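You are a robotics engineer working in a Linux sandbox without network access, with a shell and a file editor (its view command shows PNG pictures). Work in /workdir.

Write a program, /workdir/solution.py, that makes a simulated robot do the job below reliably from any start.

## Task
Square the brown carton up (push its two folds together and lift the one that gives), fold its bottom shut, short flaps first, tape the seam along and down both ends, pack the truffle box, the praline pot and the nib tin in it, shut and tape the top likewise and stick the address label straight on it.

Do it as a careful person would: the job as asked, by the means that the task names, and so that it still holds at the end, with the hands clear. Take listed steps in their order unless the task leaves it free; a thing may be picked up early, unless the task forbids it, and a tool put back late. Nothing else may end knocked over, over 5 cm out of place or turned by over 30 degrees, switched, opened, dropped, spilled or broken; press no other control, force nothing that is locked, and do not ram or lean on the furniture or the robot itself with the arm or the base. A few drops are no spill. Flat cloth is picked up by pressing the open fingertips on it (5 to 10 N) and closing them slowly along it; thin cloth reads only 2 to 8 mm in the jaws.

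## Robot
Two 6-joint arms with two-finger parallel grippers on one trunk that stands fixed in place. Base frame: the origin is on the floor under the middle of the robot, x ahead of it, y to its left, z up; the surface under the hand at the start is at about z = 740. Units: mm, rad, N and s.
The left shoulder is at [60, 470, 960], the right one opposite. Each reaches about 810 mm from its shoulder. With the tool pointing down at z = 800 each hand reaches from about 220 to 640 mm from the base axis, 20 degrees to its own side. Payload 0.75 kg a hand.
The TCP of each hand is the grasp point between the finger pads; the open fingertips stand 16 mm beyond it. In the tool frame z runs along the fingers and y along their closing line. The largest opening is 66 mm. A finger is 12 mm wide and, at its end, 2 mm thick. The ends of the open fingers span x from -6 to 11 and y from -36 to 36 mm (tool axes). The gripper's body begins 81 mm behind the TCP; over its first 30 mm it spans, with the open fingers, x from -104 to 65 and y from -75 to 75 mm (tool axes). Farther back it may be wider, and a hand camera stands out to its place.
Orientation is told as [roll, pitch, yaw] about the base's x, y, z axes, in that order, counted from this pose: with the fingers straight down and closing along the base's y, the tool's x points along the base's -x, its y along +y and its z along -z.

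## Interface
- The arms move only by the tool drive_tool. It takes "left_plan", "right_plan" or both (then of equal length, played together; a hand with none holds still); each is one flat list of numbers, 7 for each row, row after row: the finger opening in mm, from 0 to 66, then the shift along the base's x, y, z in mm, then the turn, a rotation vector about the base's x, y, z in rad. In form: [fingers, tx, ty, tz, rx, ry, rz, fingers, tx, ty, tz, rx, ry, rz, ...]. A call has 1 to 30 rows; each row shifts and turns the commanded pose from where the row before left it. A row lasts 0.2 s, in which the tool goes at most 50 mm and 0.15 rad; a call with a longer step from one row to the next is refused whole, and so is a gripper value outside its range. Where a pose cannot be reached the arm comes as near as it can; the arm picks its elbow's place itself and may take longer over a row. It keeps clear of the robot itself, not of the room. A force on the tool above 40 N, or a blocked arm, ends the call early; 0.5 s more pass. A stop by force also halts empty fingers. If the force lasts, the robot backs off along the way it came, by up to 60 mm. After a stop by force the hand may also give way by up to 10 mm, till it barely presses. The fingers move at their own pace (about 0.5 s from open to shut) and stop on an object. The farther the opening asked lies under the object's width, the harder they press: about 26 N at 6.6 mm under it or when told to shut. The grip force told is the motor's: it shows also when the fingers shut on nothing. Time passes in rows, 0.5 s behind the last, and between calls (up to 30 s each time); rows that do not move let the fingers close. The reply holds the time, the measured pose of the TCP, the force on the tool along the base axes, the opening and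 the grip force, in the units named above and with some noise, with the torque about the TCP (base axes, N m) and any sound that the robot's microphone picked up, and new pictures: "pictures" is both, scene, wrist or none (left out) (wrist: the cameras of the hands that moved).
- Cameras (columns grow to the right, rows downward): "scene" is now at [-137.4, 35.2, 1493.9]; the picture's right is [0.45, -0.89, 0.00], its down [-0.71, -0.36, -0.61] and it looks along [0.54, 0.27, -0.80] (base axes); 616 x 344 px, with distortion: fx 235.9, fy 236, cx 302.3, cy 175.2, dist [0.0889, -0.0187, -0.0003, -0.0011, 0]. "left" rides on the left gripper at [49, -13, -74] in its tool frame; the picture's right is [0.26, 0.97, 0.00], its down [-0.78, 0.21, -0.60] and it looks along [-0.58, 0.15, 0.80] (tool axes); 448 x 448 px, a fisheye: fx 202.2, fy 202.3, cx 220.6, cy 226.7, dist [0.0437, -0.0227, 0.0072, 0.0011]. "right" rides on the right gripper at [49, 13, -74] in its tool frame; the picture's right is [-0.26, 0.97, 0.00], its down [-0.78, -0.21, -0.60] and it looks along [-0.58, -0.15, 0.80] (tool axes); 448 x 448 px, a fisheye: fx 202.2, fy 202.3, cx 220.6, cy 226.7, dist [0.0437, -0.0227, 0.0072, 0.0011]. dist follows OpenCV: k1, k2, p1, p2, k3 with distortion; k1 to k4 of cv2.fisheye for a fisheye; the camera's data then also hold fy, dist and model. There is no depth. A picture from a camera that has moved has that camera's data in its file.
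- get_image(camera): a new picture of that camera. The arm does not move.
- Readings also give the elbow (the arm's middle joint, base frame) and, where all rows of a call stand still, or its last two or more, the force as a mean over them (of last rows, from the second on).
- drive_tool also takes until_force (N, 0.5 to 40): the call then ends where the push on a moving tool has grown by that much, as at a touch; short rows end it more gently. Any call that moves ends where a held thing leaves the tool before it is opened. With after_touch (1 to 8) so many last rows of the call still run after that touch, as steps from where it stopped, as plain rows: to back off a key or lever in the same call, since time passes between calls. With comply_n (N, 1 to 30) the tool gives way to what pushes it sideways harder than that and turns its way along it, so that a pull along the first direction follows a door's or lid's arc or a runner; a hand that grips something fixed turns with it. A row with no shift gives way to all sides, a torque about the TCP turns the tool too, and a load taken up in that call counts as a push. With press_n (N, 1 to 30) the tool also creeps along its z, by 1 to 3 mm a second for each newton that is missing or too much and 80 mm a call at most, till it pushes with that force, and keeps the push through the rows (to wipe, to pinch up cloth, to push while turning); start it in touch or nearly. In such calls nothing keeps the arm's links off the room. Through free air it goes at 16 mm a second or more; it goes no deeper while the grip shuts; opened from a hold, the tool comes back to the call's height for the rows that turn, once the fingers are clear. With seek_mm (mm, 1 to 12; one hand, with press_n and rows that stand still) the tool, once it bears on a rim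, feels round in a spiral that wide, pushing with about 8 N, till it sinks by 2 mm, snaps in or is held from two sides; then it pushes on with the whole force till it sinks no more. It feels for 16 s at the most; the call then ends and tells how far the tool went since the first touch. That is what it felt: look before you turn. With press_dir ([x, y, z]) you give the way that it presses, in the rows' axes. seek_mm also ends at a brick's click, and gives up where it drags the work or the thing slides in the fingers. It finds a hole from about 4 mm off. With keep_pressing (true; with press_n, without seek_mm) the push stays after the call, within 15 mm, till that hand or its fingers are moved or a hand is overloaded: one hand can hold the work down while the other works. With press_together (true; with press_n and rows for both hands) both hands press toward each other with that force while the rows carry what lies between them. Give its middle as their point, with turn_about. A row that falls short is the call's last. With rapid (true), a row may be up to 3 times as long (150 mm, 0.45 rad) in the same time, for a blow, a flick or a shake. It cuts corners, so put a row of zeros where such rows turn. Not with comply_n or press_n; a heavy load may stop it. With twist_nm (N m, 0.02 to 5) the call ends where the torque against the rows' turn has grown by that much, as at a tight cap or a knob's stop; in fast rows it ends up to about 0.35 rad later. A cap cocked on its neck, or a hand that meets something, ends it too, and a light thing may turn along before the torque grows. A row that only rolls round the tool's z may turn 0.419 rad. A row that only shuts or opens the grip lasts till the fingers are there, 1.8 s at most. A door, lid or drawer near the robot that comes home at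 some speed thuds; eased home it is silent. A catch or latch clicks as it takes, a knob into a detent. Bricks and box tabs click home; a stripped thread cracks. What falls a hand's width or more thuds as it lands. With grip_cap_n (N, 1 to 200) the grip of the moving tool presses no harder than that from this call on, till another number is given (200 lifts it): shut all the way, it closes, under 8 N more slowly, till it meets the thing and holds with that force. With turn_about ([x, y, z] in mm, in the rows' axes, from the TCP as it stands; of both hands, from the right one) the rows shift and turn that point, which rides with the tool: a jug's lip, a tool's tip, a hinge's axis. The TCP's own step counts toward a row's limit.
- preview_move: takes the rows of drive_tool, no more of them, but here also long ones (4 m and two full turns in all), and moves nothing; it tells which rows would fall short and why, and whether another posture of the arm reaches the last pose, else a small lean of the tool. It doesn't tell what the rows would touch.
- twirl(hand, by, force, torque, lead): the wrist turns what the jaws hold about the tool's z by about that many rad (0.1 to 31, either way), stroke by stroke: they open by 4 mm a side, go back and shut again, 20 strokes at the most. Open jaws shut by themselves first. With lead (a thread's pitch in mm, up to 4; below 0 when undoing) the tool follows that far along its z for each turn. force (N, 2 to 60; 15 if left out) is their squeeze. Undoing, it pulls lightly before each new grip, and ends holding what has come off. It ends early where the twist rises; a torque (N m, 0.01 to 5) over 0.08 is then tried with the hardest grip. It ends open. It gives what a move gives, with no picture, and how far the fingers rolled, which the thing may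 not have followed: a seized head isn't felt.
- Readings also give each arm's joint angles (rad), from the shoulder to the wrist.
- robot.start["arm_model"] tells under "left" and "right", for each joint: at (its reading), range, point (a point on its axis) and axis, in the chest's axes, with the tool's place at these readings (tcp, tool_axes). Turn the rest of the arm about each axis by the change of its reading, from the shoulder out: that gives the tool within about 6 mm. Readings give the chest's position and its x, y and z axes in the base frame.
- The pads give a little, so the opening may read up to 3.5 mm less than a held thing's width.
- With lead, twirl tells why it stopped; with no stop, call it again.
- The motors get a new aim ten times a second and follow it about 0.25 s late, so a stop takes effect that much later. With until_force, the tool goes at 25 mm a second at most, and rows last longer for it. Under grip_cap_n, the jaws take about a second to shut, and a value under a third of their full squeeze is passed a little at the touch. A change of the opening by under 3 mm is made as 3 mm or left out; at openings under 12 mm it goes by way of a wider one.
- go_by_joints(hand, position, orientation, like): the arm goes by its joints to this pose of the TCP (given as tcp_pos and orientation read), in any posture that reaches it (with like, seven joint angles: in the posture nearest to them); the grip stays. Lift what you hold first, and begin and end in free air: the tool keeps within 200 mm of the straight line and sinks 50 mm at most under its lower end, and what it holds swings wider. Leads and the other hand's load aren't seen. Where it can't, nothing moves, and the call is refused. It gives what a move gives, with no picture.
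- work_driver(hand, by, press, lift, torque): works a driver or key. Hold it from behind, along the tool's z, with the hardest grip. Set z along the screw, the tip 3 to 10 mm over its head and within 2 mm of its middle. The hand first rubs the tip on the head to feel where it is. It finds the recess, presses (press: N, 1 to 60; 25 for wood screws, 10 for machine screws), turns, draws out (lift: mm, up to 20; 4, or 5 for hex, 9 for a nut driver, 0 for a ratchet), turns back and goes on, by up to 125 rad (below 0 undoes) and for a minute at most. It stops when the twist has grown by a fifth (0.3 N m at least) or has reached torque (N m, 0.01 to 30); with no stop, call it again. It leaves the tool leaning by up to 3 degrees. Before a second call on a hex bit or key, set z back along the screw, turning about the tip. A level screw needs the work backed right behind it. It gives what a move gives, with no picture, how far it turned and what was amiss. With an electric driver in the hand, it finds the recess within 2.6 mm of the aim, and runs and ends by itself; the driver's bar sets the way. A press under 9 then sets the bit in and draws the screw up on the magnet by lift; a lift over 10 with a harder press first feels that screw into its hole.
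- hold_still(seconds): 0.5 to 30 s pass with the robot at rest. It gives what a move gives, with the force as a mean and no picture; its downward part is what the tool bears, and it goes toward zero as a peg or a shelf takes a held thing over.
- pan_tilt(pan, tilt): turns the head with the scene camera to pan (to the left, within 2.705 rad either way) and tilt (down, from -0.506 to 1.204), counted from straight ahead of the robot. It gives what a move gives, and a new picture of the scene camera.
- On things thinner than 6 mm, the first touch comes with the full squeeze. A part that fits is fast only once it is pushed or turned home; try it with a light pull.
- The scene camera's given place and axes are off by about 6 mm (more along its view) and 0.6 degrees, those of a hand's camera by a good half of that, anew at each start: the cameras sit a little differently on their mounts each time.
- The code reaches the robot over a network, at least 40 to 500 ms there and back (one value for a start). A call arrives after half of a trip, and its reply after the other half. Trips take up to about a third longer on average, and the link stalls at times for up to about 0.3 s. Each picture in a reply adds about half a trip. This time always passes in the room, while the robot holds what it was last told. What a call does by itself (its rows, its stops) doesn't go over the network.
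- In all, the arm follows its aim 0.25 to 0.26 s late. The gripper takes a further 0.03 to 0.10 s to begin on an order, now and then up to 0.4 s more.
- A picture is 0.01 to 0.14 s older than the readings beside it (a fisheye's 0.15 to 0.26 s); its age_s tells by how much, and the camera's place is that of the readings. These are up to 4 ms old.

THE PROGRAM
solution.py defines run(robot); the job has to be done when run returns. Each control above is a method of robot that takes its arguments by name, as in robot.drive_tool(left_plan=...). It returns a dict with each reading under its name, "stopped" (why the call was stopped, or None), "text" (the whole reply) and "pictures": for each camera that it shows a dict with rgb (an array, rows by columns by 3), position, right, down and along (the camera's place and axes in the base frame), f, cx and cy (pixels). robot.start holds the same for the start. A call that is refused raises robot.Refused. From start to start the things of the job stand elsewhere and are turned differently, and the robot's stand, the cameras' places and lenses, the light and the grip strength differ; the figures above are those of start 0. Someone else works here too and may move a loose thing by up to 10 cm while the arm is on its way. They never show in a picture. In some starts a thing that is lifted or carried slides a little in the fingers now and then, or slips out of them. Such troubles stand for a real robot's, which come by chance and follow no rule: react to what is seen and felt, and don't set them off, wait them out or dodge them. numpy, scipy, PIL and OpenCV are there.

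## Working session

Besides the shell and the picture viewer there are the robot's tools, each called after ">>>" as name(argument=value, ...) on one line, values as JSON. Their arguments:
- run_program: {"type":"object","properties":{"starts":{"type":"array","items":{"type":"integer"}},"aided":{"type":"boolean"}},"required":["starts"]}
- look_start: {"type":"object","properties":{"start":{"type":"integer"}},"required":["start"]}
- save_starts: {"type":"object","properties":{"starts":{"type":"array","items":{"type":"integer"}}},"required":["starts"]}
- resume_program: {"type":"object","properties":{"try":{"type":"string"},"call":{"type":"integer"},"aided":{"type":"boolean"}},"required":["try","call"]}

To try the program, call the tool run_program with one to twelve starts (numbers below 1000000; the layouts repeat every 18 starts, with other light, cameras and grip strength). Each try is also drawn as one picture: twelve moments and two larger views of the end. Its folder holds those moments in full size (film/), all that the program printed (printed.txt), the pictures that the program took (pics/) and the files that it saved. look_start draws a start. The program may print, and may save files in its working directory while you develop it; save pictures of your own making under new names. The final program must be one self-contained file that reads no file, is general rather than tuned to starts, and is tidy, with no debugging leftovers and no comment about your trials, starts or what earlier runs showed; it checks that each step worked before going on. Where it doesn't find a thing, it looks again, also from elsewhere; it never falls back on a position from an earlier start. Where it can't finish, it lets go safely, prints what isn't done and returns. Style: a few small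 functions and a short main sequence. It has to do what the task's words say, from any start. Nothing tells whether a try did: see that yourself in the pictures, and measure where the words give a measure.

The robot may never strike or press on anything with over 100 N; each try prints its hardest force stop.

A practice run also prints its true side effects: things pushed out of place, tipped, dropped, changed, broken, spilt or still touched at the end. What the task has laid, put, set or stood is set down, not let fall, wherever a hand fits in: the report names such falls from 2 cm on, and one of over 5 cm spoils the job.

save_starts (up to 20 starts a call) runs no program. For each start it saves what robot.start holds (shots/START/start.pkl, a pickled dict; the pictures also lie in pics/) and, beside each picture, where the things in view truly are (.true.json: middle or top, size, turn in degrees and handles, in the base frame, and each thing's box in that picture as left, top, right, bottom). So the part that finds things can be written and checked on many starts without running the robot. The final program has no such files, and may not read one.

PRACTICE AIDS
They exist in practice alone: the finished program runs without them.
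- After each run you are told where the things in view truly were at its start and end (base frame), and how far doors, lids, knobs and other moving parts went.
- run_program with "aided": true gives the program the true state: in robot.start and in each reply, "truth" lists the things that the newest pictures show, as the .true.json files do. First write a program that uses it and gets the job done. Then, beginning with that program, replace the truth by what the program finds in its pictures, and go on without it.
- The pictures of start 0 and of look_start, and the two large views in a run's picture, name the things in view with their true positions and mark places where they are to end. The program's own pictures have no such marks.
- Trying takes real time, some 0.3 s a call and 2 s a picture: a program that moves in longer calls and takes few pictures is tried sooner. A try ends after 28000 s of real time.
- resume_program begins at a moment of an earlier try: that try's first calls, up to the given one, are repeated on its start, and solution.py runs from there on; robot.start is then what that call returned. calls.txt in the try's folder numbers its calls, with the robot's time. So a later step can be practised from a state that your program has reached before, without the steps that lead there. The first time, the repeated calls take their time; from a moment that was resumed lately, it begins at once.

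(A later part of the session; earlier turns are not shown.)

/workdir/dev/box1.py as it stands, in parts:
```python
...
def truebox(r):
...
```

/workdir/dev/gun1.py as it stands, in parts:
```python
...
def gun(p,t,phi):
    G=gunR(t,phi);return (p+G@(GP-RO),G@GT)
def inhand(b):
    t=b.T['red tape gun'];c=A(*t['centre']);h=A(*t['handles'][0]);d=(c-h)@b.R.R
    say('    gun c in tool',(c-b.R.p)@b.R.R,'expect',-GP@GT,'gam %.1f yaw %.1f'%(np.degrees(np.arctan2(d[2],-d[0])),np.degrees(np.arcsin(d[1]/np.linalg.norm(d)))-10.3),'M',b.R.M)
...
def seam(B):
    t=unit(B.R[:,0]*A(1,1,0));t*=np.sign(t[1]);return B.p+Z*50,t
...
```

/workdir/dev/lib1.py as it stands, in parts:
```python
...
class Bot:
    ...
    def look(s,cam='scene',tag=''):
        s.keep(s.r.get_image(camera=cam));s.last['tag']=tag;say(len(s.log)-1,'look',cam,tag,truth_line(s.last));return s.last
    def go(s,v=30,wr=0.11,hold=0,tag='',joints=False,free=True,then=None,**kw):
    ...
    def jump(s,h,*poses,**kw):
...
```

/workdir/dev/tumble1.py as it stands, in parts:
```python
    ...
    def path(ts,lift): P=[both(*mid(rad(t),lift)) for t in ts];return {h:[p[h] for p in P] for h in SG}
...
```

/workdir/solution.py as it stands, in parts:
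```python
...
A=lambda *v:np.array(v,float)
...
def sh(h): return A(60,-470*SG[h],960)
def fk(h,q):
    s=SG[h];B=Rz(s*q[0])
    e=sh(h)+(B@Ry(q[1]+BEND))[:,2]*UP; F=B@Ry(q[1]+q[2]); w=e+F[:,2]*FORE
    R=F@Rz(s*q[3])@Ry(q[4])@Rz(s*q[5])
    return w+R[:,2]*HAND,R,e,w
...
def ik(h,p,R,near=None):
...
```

```bash
cd /workdir; cat dev/lib1.py
```

```text
import numpy as np, cv2, json, pickle
from scipy.spatial.transform import Rotation as Rot
np.set_printoptions(precision=2,suppress=True,linewidth=200)
R0=np.diag([-1.,1,-1])
A=lambda *v:np.array(v,float)
X,Y,Z=np.eye(3)
rad=np.radians
def rv(v): return Rot.from_rotvec(v).as_matrix()
def lg(R): return Rot.from_matrix(R).as_rotvec()
def Rx(a): c,s=np.cos(a),np.sin(a); return np.array([[1,0,0],[0,c,-s],[0,s,c]])
def Ry(a): c,s=np.cos(a),np.sin(a); return np.array([[c,0,s],[0,1,0],[-s,0,c]])
def Rz(a): c,s=np.cos(a),np.sin(a); return np.array([[c,-s,0],[s,c,0],[0,0,1]])
def rpy(r,p,y): return Rz(y)@Ry(p)@Rx(r)@R0
def to_rpy(R): return Rot.from_matrix(R@R0).as_euler('xyz')
def unit(v): v=np.array(v,float); return v/np.linalg.norm(v)
def frame(z,y=None,x=None):
    z=unit(z)
    if y is None: y=np.cross(z,x)
    y=np.array(y,float);y=unit(y-z*(y@z))
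    return np.c_[np.cross(y,z),y,z]
def lean(az,tilt,roll=0):
    "tool pointing down, tipped by tilt toward azimuth az (deg); roll 0: closing line level, hand camera underneath"
    return Rz(rad(az))@Ry(-rad(tilt))@R0@Rz(rad(roll))
SG={'left':-1,'right':1}
UP,BEND,FORE,HAND=305.9,0.1961,300.,200.
LO=A(-3.054,-1.815,0.25,-3.054,-1.832,-3.054);HI=A(3.054,1.2217,3.106,3.054,2.199,3.054)
def sh(h): return A(60,-470*SG[h],960)
def fk(h,q):
    s=SG[h];B=Rz(s*q[0])
    e=sh(h)+(B@Ry(q[1]+BEND))[:,2]*UP; F=B@Ry(q[1]+q[2]); w=e+F[:,2]*FORE
    R=F@Rz(s*q[3])@Ry(q[4])@Rz(s*q[5])
    return w+R[:,2]*HAND,R,e,w
def wrap(a): return (a+np.pi)%(2*np.pi)-np.pi
def ik(h,p,R,near=None):
    s=SG[h];w=np.array(p,float)-R[:,2]*HAND-sh(h);d=np.linalg.norm(w)
    az=np.arctan2(w[1],w[0]);el=np.arccos(w[2]/d);d=min(d,UP+FORE-.01)
    q2=el-np.arccos((UP**2+d*d-FORE**2)/(2*UP*d))-BEND
    q3=np.pi-np.arccos((UP**2+FORE**2-d*d)/(2*UP*FORE))+BEND
    M=(Rz(az)@Ry(q2+q3)).T@R
    a,b,c=np.arctan2(M[1,2],M[0,2]),np.arccos(np.clip(M[2,2],-1,1)),np.arctan2(M[2,1],-M[2,0])
    Q=[A(s*az,q2,q3,s*a,b,s*c),A(s*az,q2,q3,wrap(s*a+np.pi),-b,wrap(s*c+np.pi))]
    if near is None: return Q[0]
    return min((near+wrap(q-near) for q in Q),key=lambda q:abs(q-near).sum())
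def jac(h,q):
    s=SG[h];B=Rz(s*q[0]);F=B@Ry(q[1]+q[2]);p,R,e,w=fk(h,q)
    ax=[A(0,0,s),B[:,1],B[:,1],s*F[:,2],(F@Rz(s*q[3]))[:,1],s*R[:,2]];o=[sh(h),sh(h),e,e,w,w]
    return np.array([np.r_[np.cross(a,p-b)/1000,a] for a,b in zip(ax,o)]).T
def margin(q): return float(np.min(np.minimum(q-LO,HI-q)))
def follow(h,q,poses):
    Q=[q];p0,Ra=fk(h,q)[:2]
    for t in poses:
        dp,dr=t[0]-p0,lg(t[1]@Ra.T);n=1+int(max(np.linalg.norm(dp)/25,np.linalg.norm(dr)/.12))
        for i in range(1,n+1): Q.append(ik(h,p0+dp*i/n,rv(dr*i/n)@Ra,Q[-1]))
        p0,Ra=t[:2]
    return np.array(Q)
def branch(h,poses,now):
    q=ik(h,*poses[0][:2]);alt=A(*q[:3],wrap(q[3]+np.pi),-q[4],wrap(q[5]+np.pi))
    return max((q,alt),key=lambda q:min(.15,np.minimum(follow(h,q,poses)-LO,HI-follow(h,q,poses))[:,3:].min())-.005*abs(q-now).sum())
def qof(r,h): return np.delete(np.array(r[h+'_joint angles'],float),2)
def levers(q):
    a,b=np.sin(q[1]+BEND),np.sin(q[1]+q[2]);cb=np.cos(q[1]+q[2])
    t=np.sin(q[4])*np.cos(q[3])*cb+np.cos(q[4])*b
    return a,b,t,-np.sin(q[4])*np.sin(q[3])*b,np.cos(q[4])*np.cos(q[3])*b+np.sin(q[4])*cb
def flex(q):
    a,b,t,r,w=levers(q); return A(0,-7.3*a-3.6*b-2.6*t,-8*b+3.4*t,-3*r,-3*w,0)/1000
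def sag(q):
    a,b,t,r,w=levers(q); return A(0,a+17.5*b+1.2*t,10.2*b+10*t,9*r,0,0)/1000
K=A(43,265,227,12,37,10)
FRIC=A(1.5,13,5,3,3,3)/1000
CAL0={'right':A(0.0201,0.0204,-0.009,-0.0836,0.0182,-0.0175),'left':A(0.0064,0.0199,-0.0009,0.0169,-0.044,0.0422)}
LOG=open('log.txt','w') if __name__!='lib1' else None
def say(*a): print(*a,file=LOG,flush=True)
class Arm:
    def __init__(s,h,r,off):
        s.h=h;s.off=off;s.push=np.zeros(3);s.dir=np.zeros(6);s.w=float(r[h+'_width']) if r[h+'_finger_force']<8 else 0.;s.read(r);s.sync()
    def read(s,r):
        h=s.h;s.qr=ik(h,r[h+'_tcp_pos'],rpy(*r[h+'_orientation']),qof(r,h));s.q=s.qr+s.off+flex(s.qr)
        s.p,s.R=fk(h,s.q)[:2];s.F=A(*r[h+'_ft_force']);s.M=A(*r[h+'_moment']);s.width=r[h+'_width']
    def sync(s,measured=False):
        s.aim=s.q.copy();s.cmd=fk(s.h,s.qr if measured else s.qr-sag(s.qr)+FRIC*s.dir)[:2]
    @property
    def goal(s): return fk(s.h,s.aim)[:2]
    def row(s,q):
        s.dir=np.clip(s.dir+(q-s.aim)/.003,-1,1);s.aim=q
        p,R=fk(s.h,q-s.off-flex(q)-sag(q)+FRIC*s.dir+jac(s.h,q)[:3].T@s.push/K)[:2]
        d=np.r_[p-s.cmd[0],lg(R@s.cmd[1].T)];d/=max(1,np.linalg.norm(d[:3])/49.5,np.linalg.norm(d[3:])/.149)
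        s.cmd=(s.cmd[0]+d[:3],rv(d[3:])@s.cmd[1]);return [s.w,*d]
def truth_line(r):
    T={t['name'].replace('brown carton','bc'):t for t in r.get('truth') or []};o=[]
    for n,t in sorted(T.items()):
        if 'now' in t and abs(t['now'])>2.5 and 'back wall' not in n and 'right wall' not in n: o.append('%s=%.0f'%(''.join(w[0] for w in n.split()[1:]),t['now']))
    for n in WATCH:
        if n in T: t=T[n];o.append('%s %s y%.0f t%s'%(n,np.array(t.get('centre',t.get('top'))).astype(int),t['yaw'],t.get('tilt','')))
    return ' '.join(o)
WATCH=['bc','bc inside']
class Bot:
    def __init__(s,robot,cal=CAL0):
        s.r=robot;s.last=dict(robot.start);s.log=[s.last];s.T={}
        s.arm={h:Arm(h,robot.start,cal[h]) for h in SG};s.L,s.R=s.arm['left'],s.arm['right'];s.n0=0
        for t in robot.start.get('truth') or []: s.T[t['name']]=t
    def keep(s,r):
        r=dict(r);s.last=r;s.log.append(r)
        for h,a in s.arm.items():
            if h+'_tcp_pos' in r: a.read(r);r['q_'+h]=a.q;r['qr_'+h]=a.qr;r['qc_'+h]=ik(h,*a.cmd,a.qr);r['dir_'+h]=a.dir.copy()
        for t in r.get('truth') or []: s.T[t['name']]=t
        for l in r['text'].split('\n'):
            if not l.startswith(('left_','right_','time_s','chest','head pan','stops so','left joints','right joints','pictures')) and l: say('   >>',l[:230])
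        return r
    def save(s): pickle.dump(s.log,open('log.pkl','wb'))
    def look(s,cam='scene',tag=''):
        s.keep(s.r.get_image(camera=cam));s.last['tag']=tag;say(len(s.log)-1,'look',cam,tag,truth_line(s.last));return s.last
    def go(s,v=30,wr=0.11,hold=0,tag='',joints=False,free=True,then=None,**kw):
        "targets: (p,R[,width]) or a list of them"
        tg={h:kw.pop(h) for h in SG if h in kw};tg={h:t if isinstance(t,list) else [t] for h,t in tg.items()}
        rows={h:[] for h in tg};bad={}
        for k in range(len(next(iter(tg.values())))):
            seg={};n=1
            for h,t in tg.items():
                a=s.arm[h];p0,Ra=a.goal;dp=np.array(t[k][0],float)-p0;dr=lg(t[k][1]@Ra.T)
                if len(t[k])>2: a.w=t[k][2]
                seg[h]=(p0,Ra,dp,dr,a.aim.copy(),branch(h,t[k:]+(then or {}).get(h,[]),a.aim) if joints else 0);n=max(n,int(np.ceil(max(np.linalg.norm(dp)/v,np.linalg.norm(dr)/wr)-1e-6)))
                if joints: n=max(n,int(np.ceil(np.linalg.norm(seg[h][5]-a.aim)/wr)))
            for h,(p0,Ra,dp,dr,qa,qb) in seg.items():
                a=s.arm[h]
                for i in range(1,n+1):
                    q=qa+(qb-qa)*i/n if joints else ik(h,p0+dp*i/n,rv(dr*i/n)@Ra,a.aim)
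                    if margin(q-a.off)<0 or q[2]>2.8: bad[h]=q
                    rows[h].append(a.row(q))
        if bad: raise RuntimeError('limits %s %s'%(tag,bad))
        for h in tg: rows[h]+=[[s.arm[h].w]+[0]*6]*hold
        N=len(rows[h])
        for i in range(0,N,30):
            k=dict(kw)
            if i+30<N: k.pop('pictures',None)
            r=s.keep(s.r.drive_tool(**{h+'_plan':[float(x) for r in rows[h][i:i+30] for x in r] for h in tg},**k));r['tag']=tag
            cut=r['stopped'] or 'out of reach' in r['text']
            if cut: break
        o=''
        for h in tg:
            a=s.arm[h];p,R=a.goal
            o+=' %s %s e%s %.1fd F%s w%.1f'%(h[0].upper(),np.round(a.p).astype(int),np.round(a.p-p,1),np.degrees(np.linalg.norm(lg(a.R@R.T))),np.round(a.F).astype(int),a.width)
            if cut or 'press_n' in kw: a.sync(True)
            elif free is True or free==h: a.cmd=(a.cmd[0]+.8*(a.p-p),rv(.6*lg(a.R@R.T))@a.cmd[1])
        say(len(s.log)-1,tag,'t%.0f'%r['time_s'],o,'|',truth_line(r) if kw.get('pictures') else '');return r
    def jump(s,h,*poses,**kw):
        "to the first pose by the joints, in the posture that suits the others"
        a=s.arm[h];q=branch(h,poses,a.aim)
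        if q[4]*a.aim[4]<0 or min(abs(q[4]),abs(a.aim[4]))<.2:
            qc=q-a.off-flex(q)-sag(q);p,R=fk(h,qc)[:2]
            s.keep(s.r.go_by_joints(hand=h,position=[*map(float,p)],orientation=[*map(float,to_rpy(R))],like=[*map(float,np.insert(qc,2,0))]))
            a.aim=q;a.cmd=(p,R);a.dir*=0
            return s.go(**{h:poses[0]},hold=1,**kw)
        return s.go(**{h:poses[0]},joints=True,then={h:list(poses)},**kw)
    def wait(s,t): s.keep(s.r.hold_still(seconds=t))
    def grip(s,h,w,n=4,**kw): return s.go(**{h:(*s.arm[h].goal,w)},hold=n-1,**kw)
    def rel(s,h,d,**kw): p,R=s.arm[h].goal;return s.go(**{h:(p+d,R)},**kw)
def run(robot):
    b=Bot(robot)
    try: main(b)
    except Exception:
        import traceback;say(traceback.format_exc())
    b.save()
```

```bash
cd /workdir; cat dev/box1.py dev/gun1.py dev/e19.py; cat dev/mk.sh
```

```text
def tip(p,R,*w): return (np.array(p,float)-16*R[:,2],R,*w)
SIDES=('left','right','front','back')
class Box:
    "origin in the middle; axes: toward left wall, toward back wall, toward the top"
    def __init__(s,p,R,th): s.p,s.R,s.th=np.array(p,float),R,th
    def wall(s,n):
        "middle, outward normal, direction along the crease, half width (own axes)"
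        d=A(-np.cos(s.th),np.sin(s.th),0);m=A(d[1],-d[0],0)
        return {'left':(110*X+2*m,m,d,75),'right':(-110*X-2*m,-m,-d,75),'front':(-75*d-2*Y,-Y,X,110),'back':(75*d+2*Y,Y,-X,110)}[n]
    def hinge(s,n,end):
        "pivot, open direction, inward direction, axis (base frame); end -1 bottom, +1 top"
        c,m,e,_=s.wall(n);return s.p+s.R@(c+Z*end*(44 if n in('left','right') else 48)),s.R[:,2]*end,-s.R@m,s.R@e
    def at(s,*v): return s.p+s.R@A(*v)
def truebox(r):
    T={t['name'][13:]:t for t in r['truth'] if t['name'].startswith('brown carton')}
    th=[T[n+' wall']['now'] if n!='back' else 180-T['back wall']['now'] for n in('left','right','back') if n+' wall' in T]
    B=Box(A(0,0,0),np.eye(3),rad(np.mean(th)) if th else np.pi/2);P=[];Q=[]
    for n in SIDES:
        for e,w in((-1,' bottom flap'),(1,' top flap')):
            if n+w in T: P.append(B.hinge(n,e)[0]);Q.append(T[n+w]['pivot'])
        w=n+' wall' if n!='front' else ''
        if w in T: P.append(B.wall(n)[0]);Q.append(T[w]['centre'])
    P,Q=np.array(P),np.array(Q);R,e=Rot.align_vectors(Q-Q.mean(0),P-P.mean(0));B.R=R.as_matrix();B.p=Q.mean(0)-B.R@P.mean(0)
    say('    box',B.p.round(),'a',B.R[:,0],'c',B.R[:,2],'th %.0f n%d e%.1f'%(np.degrees(B.th),len(P),e));return B
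def onflap(H,r,a,off=6,s=0):
    P,d,n,e=H;a=rad(a);return P+(d*np.cos(a)+n*np.sin(a))*r+(d*np.sin(a)-n*np.cos(a))*off+e*s
WATCH[:]=[]
GAM=rad(37.5)
GT=np.c_[A(-np.cos(GAM),0,-np.sin(GAM)),Y,A(np.sin(GAM),0,-np.cos(GAM))]  # tool axes in gun frame
GP=A(-45,-17,-5)
RO=A(141.5,-51,0)
def gunR(t,phi):
    w=np.cross(Z,t);return np.c_[-Z,np.cross(w,-Z),w]@Rz(-rad(phi))
def gun(p,t,phi):
    G=gunR(t,phi);return (p+G@(GP-RO),G@GT)
def inhand(b):
    t=b.T['red tape gun'];c=A(*t['centre']);h=A(*t['handles'][0]);d=(c-h)@b.R.R
    say('    gun c in tool',(c-b.R.p)@b.R.R,'expect',-GP@GT,'gam %.1f yaw %.1f'%(np.degrees(np.arctan2(d[2],-d[0])),np.degrees(np.arcsin(d[1]/np.linalg.norm(d)))-10.3),'M',b.R.M)
def pick(b):
    G=Rz(rad(10));g=A(504,-466,769)+G@GP;D=G@GT
    b.jump('right',(g+Z*150,D,50),(g,D))
    b.go(right=(g+Z*20,D),v=15,hold=2)
    b.go(right=(g,D),v=5,hold=2)
    b.grip('right',0,tag='grip',free=False)
    b.rel('right',Z*60,v=8,hold=3,tag='lift',free=False)
    b.rel('right',Z*260,v=20,hold=3,pictures='both',tag='lift');inhand(b)
def seam(B):
    t=unit(B.R[:,0]*A(1,1,0));t*=np.sign(t[1]);return B.p+Z*50,t
def holddown(b,B,s=85,f=4):
    c,t=seam(B);R=lean(np.degrees(np.arctan2(-t[1],-t[0])),50,0);at=lambda z:tip(c+t*s+Z*z,R,66)
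    b.jump('left',tip(c+t*(s+30)+Z*70,R,66),at(0))
    b.go(left=at(50),v=10,hold=1)
    for z in(35,20,10,4): b.go(left=at(z),v=5,hold=1)
    b.L.push=-Z*f
    b.go(left=at(4),hold=2,pictures='scene',tag='hold',free=False);return truebox(b.last)
def main(b):
    B=truebox(b.look());c,t=seam(B);e=c-t*114
    b.go(right=gun(e+t*18+Z*50,t,10),hold=2)
    b.go(right=gun(e+t*18+Z*20,t,10),v=8,hold=2)
    b.go(right=gun(e+t*18+Z*13,t,10),v=4,hold=2,pictures='both',tag='touch')
    s=18
    for f in (1.5,3,4.5,7):
        b.R.push=-Z*f
        b.go(right=gun(e+t*s+Z*12,t,10),hold=3,free=False,tag='f%g'%f);s+=18
        b.go(right=gun(e+t*s+Z*12,t,10),v=4,hold=2,pictures='scene',free=False,tag='f%g'%f)
    inhand(b);b.look('left')
    b.R.push=0*Z
    for z in(25,50,100): b.go(right=gun(e+t*s+Z*z,t,10),v=6,hold=2,pictures='scene',free=False,tag='z%g'%z);b.look('left')
    b.rel('left',Z*60+t*50,v=8,pictures='both',tag='Loff');truebox(b.last)
#!/bin/bash
cat /workdir/dev/lib1.py - > /workdir/solution.py
```

>>> resume_program(try="031_start0", call=106, aided=true)

```text
start 0: the program ran to its end; ended at 273 s after 20 calls; force stops 0; side effects: order gun is still touched; picture: runs/032_start0/film.png
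truly, at the start (base frame, mm): truffle box middle [578.0, 88.0, 757.0], turned 3.0 degrees; brown carton inside top [438.0, -55.0, 818.0], turned -90.0 degrees; praline pot middle [405.0, 134.0, 773.0], turned 6.0 degrees; nib tin middle [380.0, 346.0, 776.0], turned 5.0 degrees; address label middle [615.0, 200.0, 815.0], turned -90.0 degrees; brown carton left bottom flap middle [398.0, -20.0, 748.0], turned to 0.0 degrees (shut 90.0, open 0.0); brown carton front bottom flap middle [394.0, -55.0, 742.0], turned to 0.0 degrees (shut 90.0, open 0.0); brown carton back bottom flap middle [394.0, -205.0, 751.0], turned to 0.0 degrees (shut 90.0, open 0.0); brown carton left wall middle [480.0, -20.0, 748.0], turned to 2.0 degrees (shut 90.0, open 0.0); brown carton back wall middle [480.0, -205.0, 751.0], turned to 178.0 degrees (shut 90.0, open 0.0); brown carton left top flap middle [562.0, -20.0, 748.0], turned to 0.0 degrees (shut 90.0, open 0.0); brown carton front top flap middle [566.0, -55.0, 742.0], turned to 0.0 degrees (shut 90.0, open 0.0)
truly, at the end (base frame, mm): brown carton middle [316.0, -142.0, 864.0], turned -95.0 degrees; truffle box middle [578.0, 88.0, 757.0], turned 3.0 degrees; brown carton inside top [393.0, -149.0, 906.0], turned -95.0 degrees; praline pot middle [405.0, 134.0, 773.0], turned 6.0 degrees; nib tin middle [380.0, 346.0, 776.0], turned 5.0 degrees; address label middle [615.0, 200.0, 815.0], turned -90.0 degrees; brown carton left bottom flap middle [398.0, -78.0, 908.0], turned to 90.0 degrees (shut 90.0, open 0.0); red tape gun middle [386.0, -255.0, 1140.0], turned 82.0 degrees; brown carton left wall middle [403.0, -40.0, 864.0], turned to 87.4 degrees (shut 90.0, open 0.0); brown carton front bottom flap middle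 [355.0, -145.0, 912.0], turned to 90.3 degrees (shut 90.0, open 0.0); brown carton back bottom flap middle [431.0, -159.0, 912.0], turned to 90.3 degrees (shut 90.0, open 0.0); brown carton back wall middle [469.0, -162.0, 864.0], turned to 92.6 degrees (shut 90.0, open 0.0); brown carton right bottom flap middle [388.0, -225.0, 908.0], turned to 90.0 degrees (shut 90.0, open 0.0); brown carton left top flap middle [403.0, -40.0, 782.0], turned to 0.0 degrees (shut 90.0, open 0.0); brown carton front top flap middle [318.0, -142.0, 778.0], turned to 1.6 degrees (shut 90.0, open 0.0); label feeder middle [641.0, 200.0, 777.0], turned -90.0 degrees
truly, parts that move: brown carton left bottom flap turns from 90 (shut) to 0 (open) degrees: 0 at the start, 0 to 90 on the way, 90 at the end; brown carton front bottom flap turns from 90 (shut) to 0 (open) degrees: 0 at the start, 0 to 90.3 on the way, 90.3 at the end; brown carton back bottom flap turns from 90 (shut) to 0 (open) degrees: 0 at the start, 0 to 90.3 on the way, 90.3 at the end; brown carton left wall turns from 90 (shut) to 0 (open) degrees: 2 at the start, 2 to 87.4 on the way, 87.4 at the end; brown carton back wall turns from 90 (shut) to 0 (open) degrees: 178 at the start, 92.6 to 178 on the way, 92.6 at the end; brown carton left top flap turns from 90 (shut) to 0 (open) degrees: 0 at the start, 0 to 0 on the way, 0 at the end; brown carton front top flap turns from 90 (shut) to 0 (open) degrees: 0 at the start, 0 to 1.8 on the way, 1.6 at the end; brown carton right bottom flap turns from 90 (shut) to 0 (open) degrees: 88.8 at the start, 88.8 to 90.1 on the way, 90 at the end
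```

```bash
cd /workdir; cat runs/032_start0/log.txt | cut -c1-260; S=320 N=4 W=60 C=[400,-180,930] python3 dev/show.py - scene,left
```

```text
   >> taken
1 look scene  bbf=89 fbf=90 lbf=90 lw=87 rbf=90
    box [ 395. -159.  864.] a [ 0.08  1.   -0.  ] c [ 0. -0. -1.] th 87 n10 e1.0
2  t247  R [ 385 -320 1139] e[-1.3  0.4 -2.9] 0.5d F[-2 -4 -8] w21.8 | 
3  t249  R [ 386 -317 1112] e[-0.3  3.   0.2] 0.7d F[ 1  0 -2] w21.8 | 
4 touch t250  R [ 387 -320 1105] e[ 1.  -0.1 -0. ] 0.5d F[ 0  0 -2] w21.8 | bbf=89 fbf=90 lbf=90 lw=87 rbf=90
   >> heard: rip
5 f1.5 t251  R [ 387 -322 1103] e[ 0.4 -1.6 -1.2] 1.7d F[-1 -1  0] w21.8 | 
   >> heard: rip
6 f1.5 t253  R [ 388 -305 1103] e[-0.  -2.5 -0.6] 1.1d F[-2 -4 -2] w21.8 | bbf=90 fbf=90 lbf=90 lw=87 rbf=90
7 f3 t255  R [ 387 -304 1102] e[-1.  -2.  -1.4] 1.9d F[-2 -2 -1] w21.8 | 
   >> heard: rip
8 f3 t257  R [ 389 -288 1102] e[-0.1 -3.4 -1.7] 2.3d F[-2 -4  0] w21.8 | bbf=90 fbf=90 lbf=90 lw=87 rbf=90
9 f4.5 t258  R [ 389 -287 1102] e[-0.5 -2.9 -2. ] 2.7d F[-1 -2  1] w21.8 | 
   >> heard: rip
10 f4.5 t260  R [ 390 -270 1101] e[-0.4 -3.4 -2.5] 3.3d F[-1 -4  3] w21.8 | bbf=90 fbf=90 lbf=90 lw=87 rbf=90
   >> heard: rip
11 f7 t262  R [ 388 -268 1099] e[-2.4 -1.9 -4.7] 4.5d F[0 1 7] w22.1 | 
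   >> heard: rip
12 f7 t263  R [ 390 -252 1097] e[-2.4 -3.5 -7.2] 5.2d F[-2 -4  3] w22.1 | bbf=90 fbf=90 lbf=90 lw=87 rbf=90
    gun c in tool [-40.78  12.1   24.76] expect [-38.74  17.    23.43] gam 38.1 yaw -2.4 M [ 0.58 -0.25  0.09]
   >> taken
13 look left  bbf=90 fbf=90 lbf=90 rbf=90
14 z25 t265  R [ 392 -251 1113] e[-0.8 -2.3 -3.7] 0.7d F[ 2  1 -8] w21.8 | bbf=90 fbf=90 lbf=90 lw=87 rbf=90
   >> taken
15 look left  bbf=90 fbf=90 lbf=90 lw=87 rbf=90
16 z50 t267  R [ 391 -252 1141] e[-0.8 -3.5 -0.6] 0.6d F[ 1  1 -7] w21.8 | bbf=90 fbf=90 lbf=90 lw=87 rbf=90
   >> taken
17 look left  bbf=90 fbf=90 lbf=90 lw=87 rbf=90
18 z100 t270  R [ 391 -250 1188] e[-0.9 -1.8 -3.8] 0.5d F[ -3  -4 -10] w21.8 | bbf=90 fbf=90 lbf=90 rbf=90
   >> taken
19 look left  bbf=90 fbf=90 lbf=90 rbf=90
20 Loff t273  L [401 -76 939] e[ -4.1   9.6 -50.4] 5.1d F[  9 -11  -2] w65.5 | bbf=90 fbf=90 lbf=90 lw=87 rbf=90
    box [ 393. -152.  864.] a [ 0.09  1.   -0.  ] c [ 0. -0. -1.] th 87 n10 e1.4
```

View /tmp/m.png

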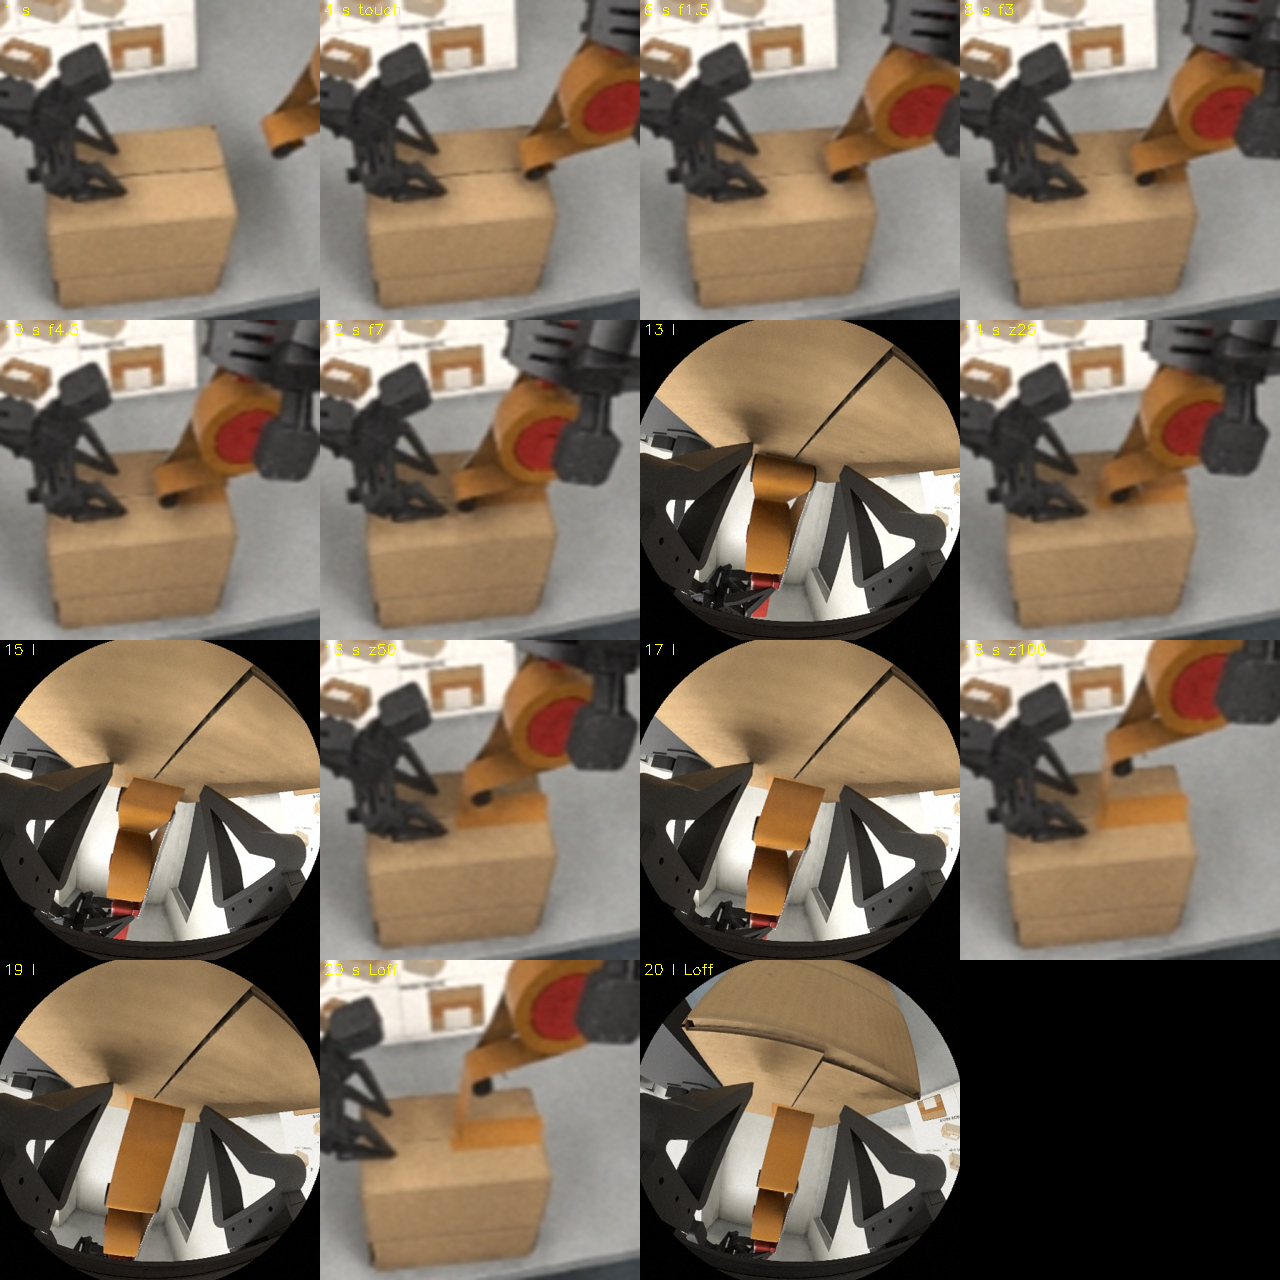

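```bash
cd /workdir; cat runs/031_start0/log.txt | cut -c1-240; cat dev/e18.py; tail -30 runs/031_start0/calls.txt | cut -c1-200; cat dev/dry.py dev/show.py
```

```text
   >> taken
1 look scene  bbf=53 fbf=52 lbf=89 lw=87 rbf=89
    box [ 395. -159.  864.] a [ 0.08  1.   -0.  ] c [ 0. -0. -1.] th 87 n11 e1.0
2  t228  L [ 399 -106  998] e[0.1 2.4 3.4] 0.2d F[-9 10 -2] w65.5 | 
3  t230  L [ 396 -139  974] e[-0.6 -0.8 -0.3] 0.4d F[-11  13  -1] w65.5 | 
4  t231  L [ 397 -139  962] e[ 0.9 -1.1  3.1] 0.7d F[ 4 -3  6] w65.8 | 
5  t233  L [ 397 -140  948] e[ 0.5 -1.5  3.7] 0.8d F[ 3 -4  6] w65.8 | 
6  t234  L [ 395 -140  942] e[-0.8 -1.5  8. ] 1.0d F[ 1 -2  8] w65.8 | 
7  t235  L [ 395 -140  934] e[-0.8 -1.7  6.1] 0.8d F[ 1 -2  9] w65.8 | 
8 hold t236  L [ 400 -136  929] e[3.8 2.7 0.7] 1.0d F[-2  2 19] w65.5 | bbf=89 fbf=90 lbf=90 lw=87 rbf=90
    box [ 395. -159.  864.] a [ 0.08  1.   -0.  ] c [ 0. -0. -1.] th 87 n10 e1.0
10  t245  R [ 379 -398 1135] e[-0.8  0.  13. ] 1.1d F[ 5  1 -1] w21.8 | bbf=89 fbf=90 lbf=90 lw=87 rbf=90
    gun c in tool [-39.71  11.39  24.6 ] expect [-38.74  17.    23.43] gam 39.3 yaw -0.2 M [ 0.11  0.17 -0.06]
11  t247  R [ 383 -371 1044] e[ 1.   1.7 -3.1] 0.9d F[-1 -1 -1] w21.8 | 
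12 touch t249  R [ 385 -352 1045] e[ 1.3 -2.1 -2.1] 0.8d F[-3 -5 -6] w21.8 | bbf=89 fbf=90 lbf=90 lw=87 rbf=90
    gun c in tool [-39.53  12.79  24.37] expect [-38.74  17.    23.43] gam 38.4 yaw -0.5 M [0.04 0.02 0.11]
13 press t251  R [ 383 -347 1046] e[-0.8  3.3 -1.1] 2.2d F[-4 -6 -6] w21.8 | bbf=89 fbf=90 lbf=90 lw=87 rbf=90
    gun c in tool [-39.39  13.4   24.64] expect [-38.74  17.    23.43] gam 38.8 yaw 0.6 M [-0.52  0.03 -0.04]
    box [ 395. -159.  864.] a [ 0.08  1.   -0.  ] c [ 0. -0. -1.] th 87 n10 e1.0
14 up t253  R [ 381 -345 1074] e[-2.7  5.3  2.5] 2.4d F[ 2 -1 -7] w22.1 | bbf=89 fbf=90 lbf=90 lw=87 rbf=90
    box [ 395. -159.  864.] a [ 0.08  1.   -0.  ] c [ 0. -0. -1.] th 87 n10 e1.0
15 up t255  R [ 380 -344 1099] e[-3.6  6.4  3.9] 1.9d F[ 1 -2 -8] w22.1 | bbf=89 fbf=90 lbf=90 lw=88 rbf=90
    box [ 395. -159.  864.] a [ 0.08  1.   -0.  ] c [ 0. -0. -1.] th 88 n10 e0.9
16  t256  R [ 380 -343 1102] e[-4.3  5.5  1.7] 1.5d F[ 0 -4 -6] w22.1 | 
17  t258  R [ 382 -342 1100] e[-2.5  1.9 -5. ] 1.7d F[-4 -6 -7] w22.1 | 
18  t259  R [ 383 -341 1101] e[-2.  -2.6 -5.7] 1.9d F[-4 -5 -7] w22.1 | 
   >> heard: rip
19 s25 t261  R [ 386 -321 1094] e[-0.8 -8.  -9.7] 3.6d F[-1 -7 -3] w23.4 | bbf=89 fbf=90 lbf=90 lw=88 rbf=90
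20 s50 t263  R [ 388 -299 1088] e[ -1.2 -10.6 -15.6] 5.0d F[ -3 -11  -7] w25.5 | bbf=89 fbf=90 lbf=90 lw=88 rbf=90
21 s80 t266  R [ 394 -274 1087] e[  2.2 -15.1 -16.5] 6.9d F[ -3 -12  -6] w28.1 | bbf=89 fbf=90 lbf=90 lw=88 rbf=90
    gun c in tool [-34.87  28.86  19.87] expect [-38.74  17.    23.43] gam 35.3 yaw 18.3 M [-1.15 -0.03  0.3 ]
    box [ 395. -159.  864.] a [ 0.08  1.   -0.  ] c [ 0. -0. -1.] th 88 n10 e0.9
   >> taken
22 look left  bbf=89 fbf=90 lbf=90 lw=88 rbf=90
   >> heard: rip
23 Loff t268  L [402 -85 970] e[  1.6   3.8 -18.7] 1.7d F[ 10 -12  -1] w65.5 | bbf=53 fbf=53 lbf=89 rbf=89
    box [403. -71. 864.] a [ 0.11  0.99 -0.  ] c [-0. -0. -1.] th 88 n10 e0.9
def main(b):
    B=truebox(b.look())
    B=holddown(b,B,s=8,f=6)
    c,t=seam(B);e=c-t*114
    b.jump('right',gun(e-t*60+Z*30,t,10),gun(e-t*12-Z*45,t,10),gun(c+Z*12,t,10),gun(c+t*126-Z*45,t,-45),wr=.08,hold=2,pictures='both');inhand(b)
    b.go(right=gun(e-t*35-Z*45,t,10),v=15,hold=2)
    b.go(right=gun(e-t*12-Z*45,t,10),v=5,hold=2,pictures='both',tag='touch');inhand(b)
    b.R.push=t*3
    b.go(right=gun(e-t*12-Z*45,t,10),hold=4,pictures='both',free=False,tag='press');inhand(b);truebox(b.last)
    b.go(right=gun(e-t*12-Z*20,t,10),v=5,hold=2,pictures='both',free=False,tag='up');truebox(b.last)
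    b.go(right=gun(e-t*12+Z*3,t,10),v=5,hold=2,pictures='both',free=False,tag='up');truebox(b.last)
    for a in(30,60,90):
        n=-t*np.cos(rad(a))+Z*np.sin(rad(a));b.R.push=-n*3
        b.go(right=gun(e+n*12+Z*3,t,10),v=3,hold=1,free=False)
    b.R.push=-Z*6
    for s in(25,50,80): b.go(right=gun(e+t*s+Z*12,t,10),v=5,hold=2,pictures='both',free=False,tag='s%d'%s)
    inhand(b);truebox(b.last);b.look('left')
    b.L.push=0*Z
    b.rel('left',Z*60+t*50,v=8,pictures='both',tag='Loff');truebox(b.last)
90 207.6 s get_image
91 211.6 s drive_tool
92 214.4 s drive_tool
93 216.2 s drive_tool
94 217.5 s drive_tool
95 220.3 s drive_tool
96 224.1 s drive_tool
97 224.2 s get_image
98 228.5 s drive_tool
99 230.1 s drive_tool
100 231.4 s drive_tool
101 232.8 s drive_tool
102 234.0 s drive_tool
103 235.2 s drive_tool
104 236.3 s drive_tool
105 242.9 s drive_tool
106 245.1 s drive_tool
107 247.3 s drive_tool
108 249.3 s drive_tool
109 250.9 s drive_tool
110 253.0 s drive_tool
111 255.0 s drive_tool
112 256.4 s drive_tool
113 257.8 s drive_tool
114 259.2 s drive_tool
115 261.3 s drive_tool
116 263.4 s drive_tool
117 265.6 s drive_tool
118 265.7 s get_image
119 268.4 s drive_tool
# dry run of solution.py against an ideal robot: checks joint limits and reach.  usage: dry.py [run idx] ; env V=1 verbose
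import sys,pickle,os,glob,numpy as np
os.chdir('/tmp');sys.path.insert(0,'/workdir')
import solution as S
class Fake:
    def __init__(s):
        s.start=pickle.load(open(sorted(glob.glob('/workdir/runs/'+(sys.argv[1] if len(sys.argv)>1 else '012')+'*'))[-1]+'/log.pkl','rb'))[int(sys.argv[2]) if len(sys.argv)>2 else 0];s.cur=dict(s.start);s.cur['stopped']=None;s.cur['text']=''
    def __getattr__(s,n): return lambda **k:dict(s.cur)
    def go_by_joints(s,**k): print('by joints',k['hand']);return dict(s.cur)
    def drive_tool(s,**k):
        for h in('left','right'):
            a=s.b.arm[h];q=a.aim-a.off-S.flex(a.aim);p,R=S.fk(h,q)[:2]
            if np.linalg.norm(S.fk(h,q)[3]-S.sh(h))>600: print('REACH',h,p.round())
            s.cur[h+'_tcp_pos']=p;s.cur[h+'_orientation']=S.to_rpy(R);s.cur[h+'_joint angles']=np.insert(q,2,0)
        if os.environ.get('Q'): print('      q',s.b.L.aim,s.b.R.aim)
        return dict(s.cur)
f=Fake();f.b=S.Bot(f);S.LOG=sys.stdout if os.environ.get('V') else open(os.devnull,'w')
S.inhand=lambda *b:None
if os.environ.get('X'): b=f.b;exec(os.environ['X'],dict(vars(S),b=b))
else: S.main(f.b)
print('ok')
# show.py run [cam] [idx...] : montage of logged pictures (scene cropped round the work)
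import sys,glob,pickle,cv2,numpy as np
sys.path.insert(0,'/workdir/dev')
from cam import proj
import os
run=sorted(glob.glob('/workdir/runs/*'+sys.argv[1]+'*'))[-1] if sys.argv[1]!='-' else sorted(glob.glob('/workdir/runs/*'))[-1]
cams=sys.argv[2].split(',') if len(sys.argv)>2 else ['scene'];idx=[int(a) for a in sys.argv[3:]]
L=pickle.load(open(run+'/log.pkl','rb'));ims=[];S=int(os.environ.get('S',390));W=int(os.environ.get('W',85))
for i,r in enumerate(L):
    if (idx and i not in idx) or (not idx and i==0): continue
    for cam in cams:
        c=(r.get('pictures') or {}).get(cam)
        if c is None: continue
        im=c['rgb'][:,:,::-1]
        if cam=='scene':
            u=proj(c,eval(os.environ.get('C','[400,-120,850]')));im=cv2.getRectSubPix(np.ascontiguousarray(im),(2*W,2*W),(float(u[0]),float(u[1])))
        im=cv2.resize(im,(S,S),interpolation=cv2.INTER_CUBIC);cv2.putText(im,'%d %s %s'%(i,cam[0],r.get('tag','')),(3,14),0,.5,(0,255,255),1);ims.append(im)
cols=min(len(ims),int(os.environ.get('N',4)))
while len(ims)%cols: ims.append(ims[0]*0)
cv2.imwrite('/tmp/m.png',np.vstack([np.hstack(ims[i:i+cols]) for i in range(0,len(ims),cols)]))
```

```bash
cd /workdir
cat > dev/e20.py <<'E'
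def main(b):
    B=truebox(b.look());c,t=seam(B);e=c-t*114
    P=45
    b.go(right=gun(e-t*60+Z*0,t,P),hold=2,wr=.07)
    b.go(right=gun(e-t*35-Z*45,t,P),v=15,hold=2)
    b.go(right=gun(e-t*15-Z*45,t,P),v=5,hold=2,pictures='both',tag='touch');inhand(b)
    z=-45
    for f in (1.5,3,4.5):
        b.R.push=t*f
        b.go(right=gun(e-t*12+Z*z,t,P),hold=3,free=False,tag='f%g'%f);z+=13
        b.go(right=gun(e-t*12+Z*z,t,P),v=4,hold=2,pictures='both',free=False,tag='f%g'%f);inhand(b)
    b.R.push=0*Z
    b.go(right=gun(e-t*14+Z*14,t,P),v=4,hold=2,pictures='scene',free=False,tag='up')
    b.go(right=gun(e+t*15+Z*14,t,P),v=4,hold=2,pictures='scene',free=False,tag='over')
    b.R.push=-Z*3
    for s in(15,50,80): b.go(right=gun(e+t*s+Z*12,t,P),v=5,hold=2,pictures='scene',free=False,tag='s%d'%s)
    inhand(b);truebox(b.last)
E
cat dev/box1.py dev/gun1.py dev/e20.py | dev/mk.sh; python3 dev/dry.py 032 0
```

```text
Traceback (most recent call last):
  File "/workdir/dev/dry.py", line 20, in <module>
    else: S.main(f.b)
          ~~~~~~^^^^^
  File "/workdir/solution.py", line 221, in main
    b.go(right=gun(e-t*60+Z*0,t,P),hold=2,wr=.07)
    ~~~~^^^^^^^^^^^^^^^^^^^^^^^^^^^^^^^^^^^^^^^^^
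  File "/workdir/solution.py", line 129, in go
    if bad: raise RuntimeError('limits %s %s'%(tag,bad))
            ^^^^^^^^^^^^^^^^^^^^^^^^^^^^^^^^^^^^^^^^^^^^
RuntimeError: limits  {'right': array([-0.55, -0.49,  2.57,  1.4 ,  0.85, -4.11])}
```

```bash
cd /workdir; cat > /tmp/t.py <<'E'
import sys,os;os.chdir('/tmp');sys.path.insert(0,'/workdir')
from solution import *
for c in (A(395,-159,914),A(420,-60,914)):
  t=Y
  for name,p in(('leg1',c-t*126-Z*45),('top0',c-t*100+Z*12),('mid',c+Z*12),('top1',c+t*100+Z*12),('leg2',c+t*126-Z*45)):
    for phi in(45,25,10,-20,-45,-60):
        if name=='leg1' and phi<0 or name=='leg2' and phi>-30 or name[0] in 'tm' and phi in(25,-60): continue
        P,R=gun(p,t,phi);q=ik('right',P,R);w=fk('right',q)[3]
        print(name,phi,P.round(),q,np.linalg.norm(w-sh('right')).round())
E
python3 /tmp/t.py
```

```text
leg1 45 [ 400. -441.  977.] [-0.3  -0.3   2.61  1.73  0.72  1.85] 216.0
leg1 25 [ 400. -395. 1024.] [ 0.13 -0.51  2.48  0.68  0.24  2.91] 252.0
leg1 10 [ 400. -351. 1047.] [ 0.5  -0.46  2.33 -0.68  0.47 -2.08] 292.0
top0 45 [ 400. -415. 1034.] [-0.17 -0.48  2.51  1.45  0.6   2.29] 244.0
top0 10 [ 400. -325. 1104.] [ 0.6  -0.46  2.13 -0.61  0.69 -2.14] 343.0
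top0 -20 [ 400. -227. 1113.] [ 1.   -0.07  1.76 -0.97  1.25 -2.08] 430.0
top0 -45 [ 400. -151. 1082.] [ 1.15  0.31  1.45 -1.12  1.55 -2.26] 490.0
mid 45 [ 400. -315. 1034.] [ 0.36 -0.44  2.48  1.79  0.12  2.2 ] 251.0
mid 10 [ 400. -225. 1104.] [ 0.89 -0.23  1.94 -0.82  0.85 -1.79] 391.0
mid -20 [ 400. -127. 1113.] [ 1.13  0.23  1.38 -0.96  1.4  -2.07] 502.0
mid -45 [ 400.  -51. 1082.] [ 1.23  0.69  0.83 -1.13  1.73 -2.45] 575.0
top1 45 [ 400. -215. 1034.] [ 0.75 -0.24  2.32 -1.78  0.23 -0.35] 295.0
top1 10 [ 400. -125. 1104.] [ 1.06  0.05  1.64 -0.87  1.   -1.68] 455.0
top1 -20 [ 400.  -27. 1113.] [ 1.21  0.62  0.76 -0.96  1.6  -2.22] 582.0
top1 -45 [ 400.   49. 1082.] [ 1.28  1.05  0.21 -1.19  1.88 -2.68] 606.0
leg2 -45 [ 400.   75. 1025.] [ 1.29  1.14  0.21 -1.17  1.86 -2.58] 606.0
leg2 -60 [400. 112. 992.] [ 1.31  1.24  0.21 -1.29  1.92 -2.73] 606.0
leg1 45 [ 425. -342.  977.] [ 0.2  -0.23  2.54  2.36  0.38  1.51] 234.0
leg1 25 [ 425. -296. 1024.] [ 0.54 -0.29  2.31 -0.91  0.24 -1.59] 297.0
leg1 10 [ 425. -252. 1047.] [ 0.76 -0.19  2.1  -0.93  0.63 -1.69] 352.0
top0 45 [ 425. -316. 1034.] [ 0.32 -0.35  2.42  1.83  0.17  2.13] 270.0
top0 10 [ 425. -226. 1104.] [ 0.82 -0.17  1.89 -0.79  0.8  -1.85] 402.0
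top0 -20 [ 425. -128. 1113.] [ 1.08  0.26  1.33 -0.95  1.36 -2.12] 511.0
top0 -45 [ 425.  -52. 1082.] [ 1.18  0.74  0.75 -1.13  1.71 -2.5 ] 583.0
mid 45 [ 425. -216. 1034.] [ 0.68 -0.18  2.26 -1.89  0.18 -0.26] 310.0
mid 10 [ 425. -126. 1104.] [ 1.    0.08  1.59 -0.84  0.96 -1.73] 465.0
mid -20 [ 425.  -28. 1113.] [ 1.17  0.67  0.66 -0.95  1.59 -2.28] 590.0
mid -45 [ 425.   48. 1082.] [ 1.24  1.05  0.21 -1.18  1.85 -2.69] 606.0
top1 45 [ 425. -116. 1034.] [ 0.91  0.04  2.01 -1.56  0.37 -0.5 ] 374.0
top1 10 [ 425.  -26. 1104.] [ 1.12  0.4   1.14 -0.83  1.13 -1.76] 539.0
top1 -20 [ 425.   72. 1113.] [ 1.23  0.96  0.21 -0.98  1.73 -2.38] 606.0
top1 -45 [ 425.  148. 1082.] [ 1.29  1.09  0.21 -1.18  1.87 -2.63] 606.0
leg2 -45 [ 425.  174. 1025.] [ 1.3   1.17  0.21 -1.16  1.85 -2.55] 606.0
leg2 -60 [425. 211. 992.] [ 1.31  1.26  0.21 -1.28  1.92 -2.72] 606.0
```

```bash
cd /workdir; cat > dev/e20.py <<'E'
def main(b):
    B=truebox(b.look());c,t=seam(B);e=c-t*114
    P=45
    b.go(right=gun(e-t*60+Z*30,t,10),hold=1)
    b.jump('right',gun(e-t*60+Z*10,t,P),gun(e-t*12-Z*45,t,P),gun(e+t*12+Z*12,t,P),hold=2,wr=.07)
    b.go(right=gun(e-t*35-Z*45,t,P),v=15,hold=2)
    b.go(right=gun(e-t*15-Z*45,t,P),v=5,hold=2,pictures='both',tag='touch');inhand(b)
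    z=-45
    for f in (1.5,3,4.5):
        b.R.push=t*f
        b.go(right=gun(e-t*12+Z*z,t,P),hold=3,free=False,tag='f%g'%f);z+=13
        b.go(right=gun(e-t*12+Z*z,t,P),v=4,hold=2,pictures='both',free=False,tag='f%g'%f);inhand(b)
    b.R.push=0*Z
    b.go(right=gun(e-t*14+Z*14,t,P),v=4,hold=2,pictures='scene',free=False,tag='up')
    b.go(right=gun(e+t*15+Z*14,t,P),v=4,hold=2,pictures='scene',free=False,tag='over')
    b.R.push=-Z*3
    for s in(15,45): b.go(right=gun(e+t*s+Z*12,t,P),v=5,hold=2,pictures='scene',free=False,tag='s%d'%s)
    inhand(b);truebox(b.last)
    b.R.push=0*Z
    for P in(55,65,75): b.go(right=gun(e+t*(s+P-45)+Z*(14+(P-45)*.3),t,P),v=5,wr=.05,hold=2,pictures='scene',free=False,tag='P%d'%P);b.look('left')
    b.go(right=gun(e+t*(s+30)+Z*90,t,P),v=8,hold=2,pictures='scene',free=False,tag='off');b.look('left')
E
cat dev/box1.py dev/gun1.py dev/e20.py | dev/mk.sh; Q=1 python3 dev/dry.py 032 0 | cut -c 45-
```

```text
] [ 0.38 -0.63  2.18 -0.4   0.72 -2.41]
Traceback (most recent call last):
  File "/workdir/dev/dry.py", line 20, in <module>
    else: S.main(f.b)
          ~~~~~~^^^^^
  File "/workdir/solution.py", line 222, in main
    b.jump('right',gun(e-t*60+Z*10,t,P),gun(e-t*12-Z*45,t,P),gun(e+t*12+Z*12,t,P),hold=2,wr=.07)
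    ~~~~~~^^^^^^^^^^^^^^^^^^^^^^^^^^^^^^^^^^^^^^^^^^^^^^^^^^^^^^^^^^^^^^^^^^^^^^^^^^^^^^^^^^^^^^
  File "/workdir/solution.py", line 152, in jump
    return s.go(**{h:poses[0]},hold=1,**kw)
           ~~~~^^^^^^^^^^^^^^^^^^^^^^^^^^^^
TypeError: solution.Bot.go() got multiple values for keyword argument 'hold'
```

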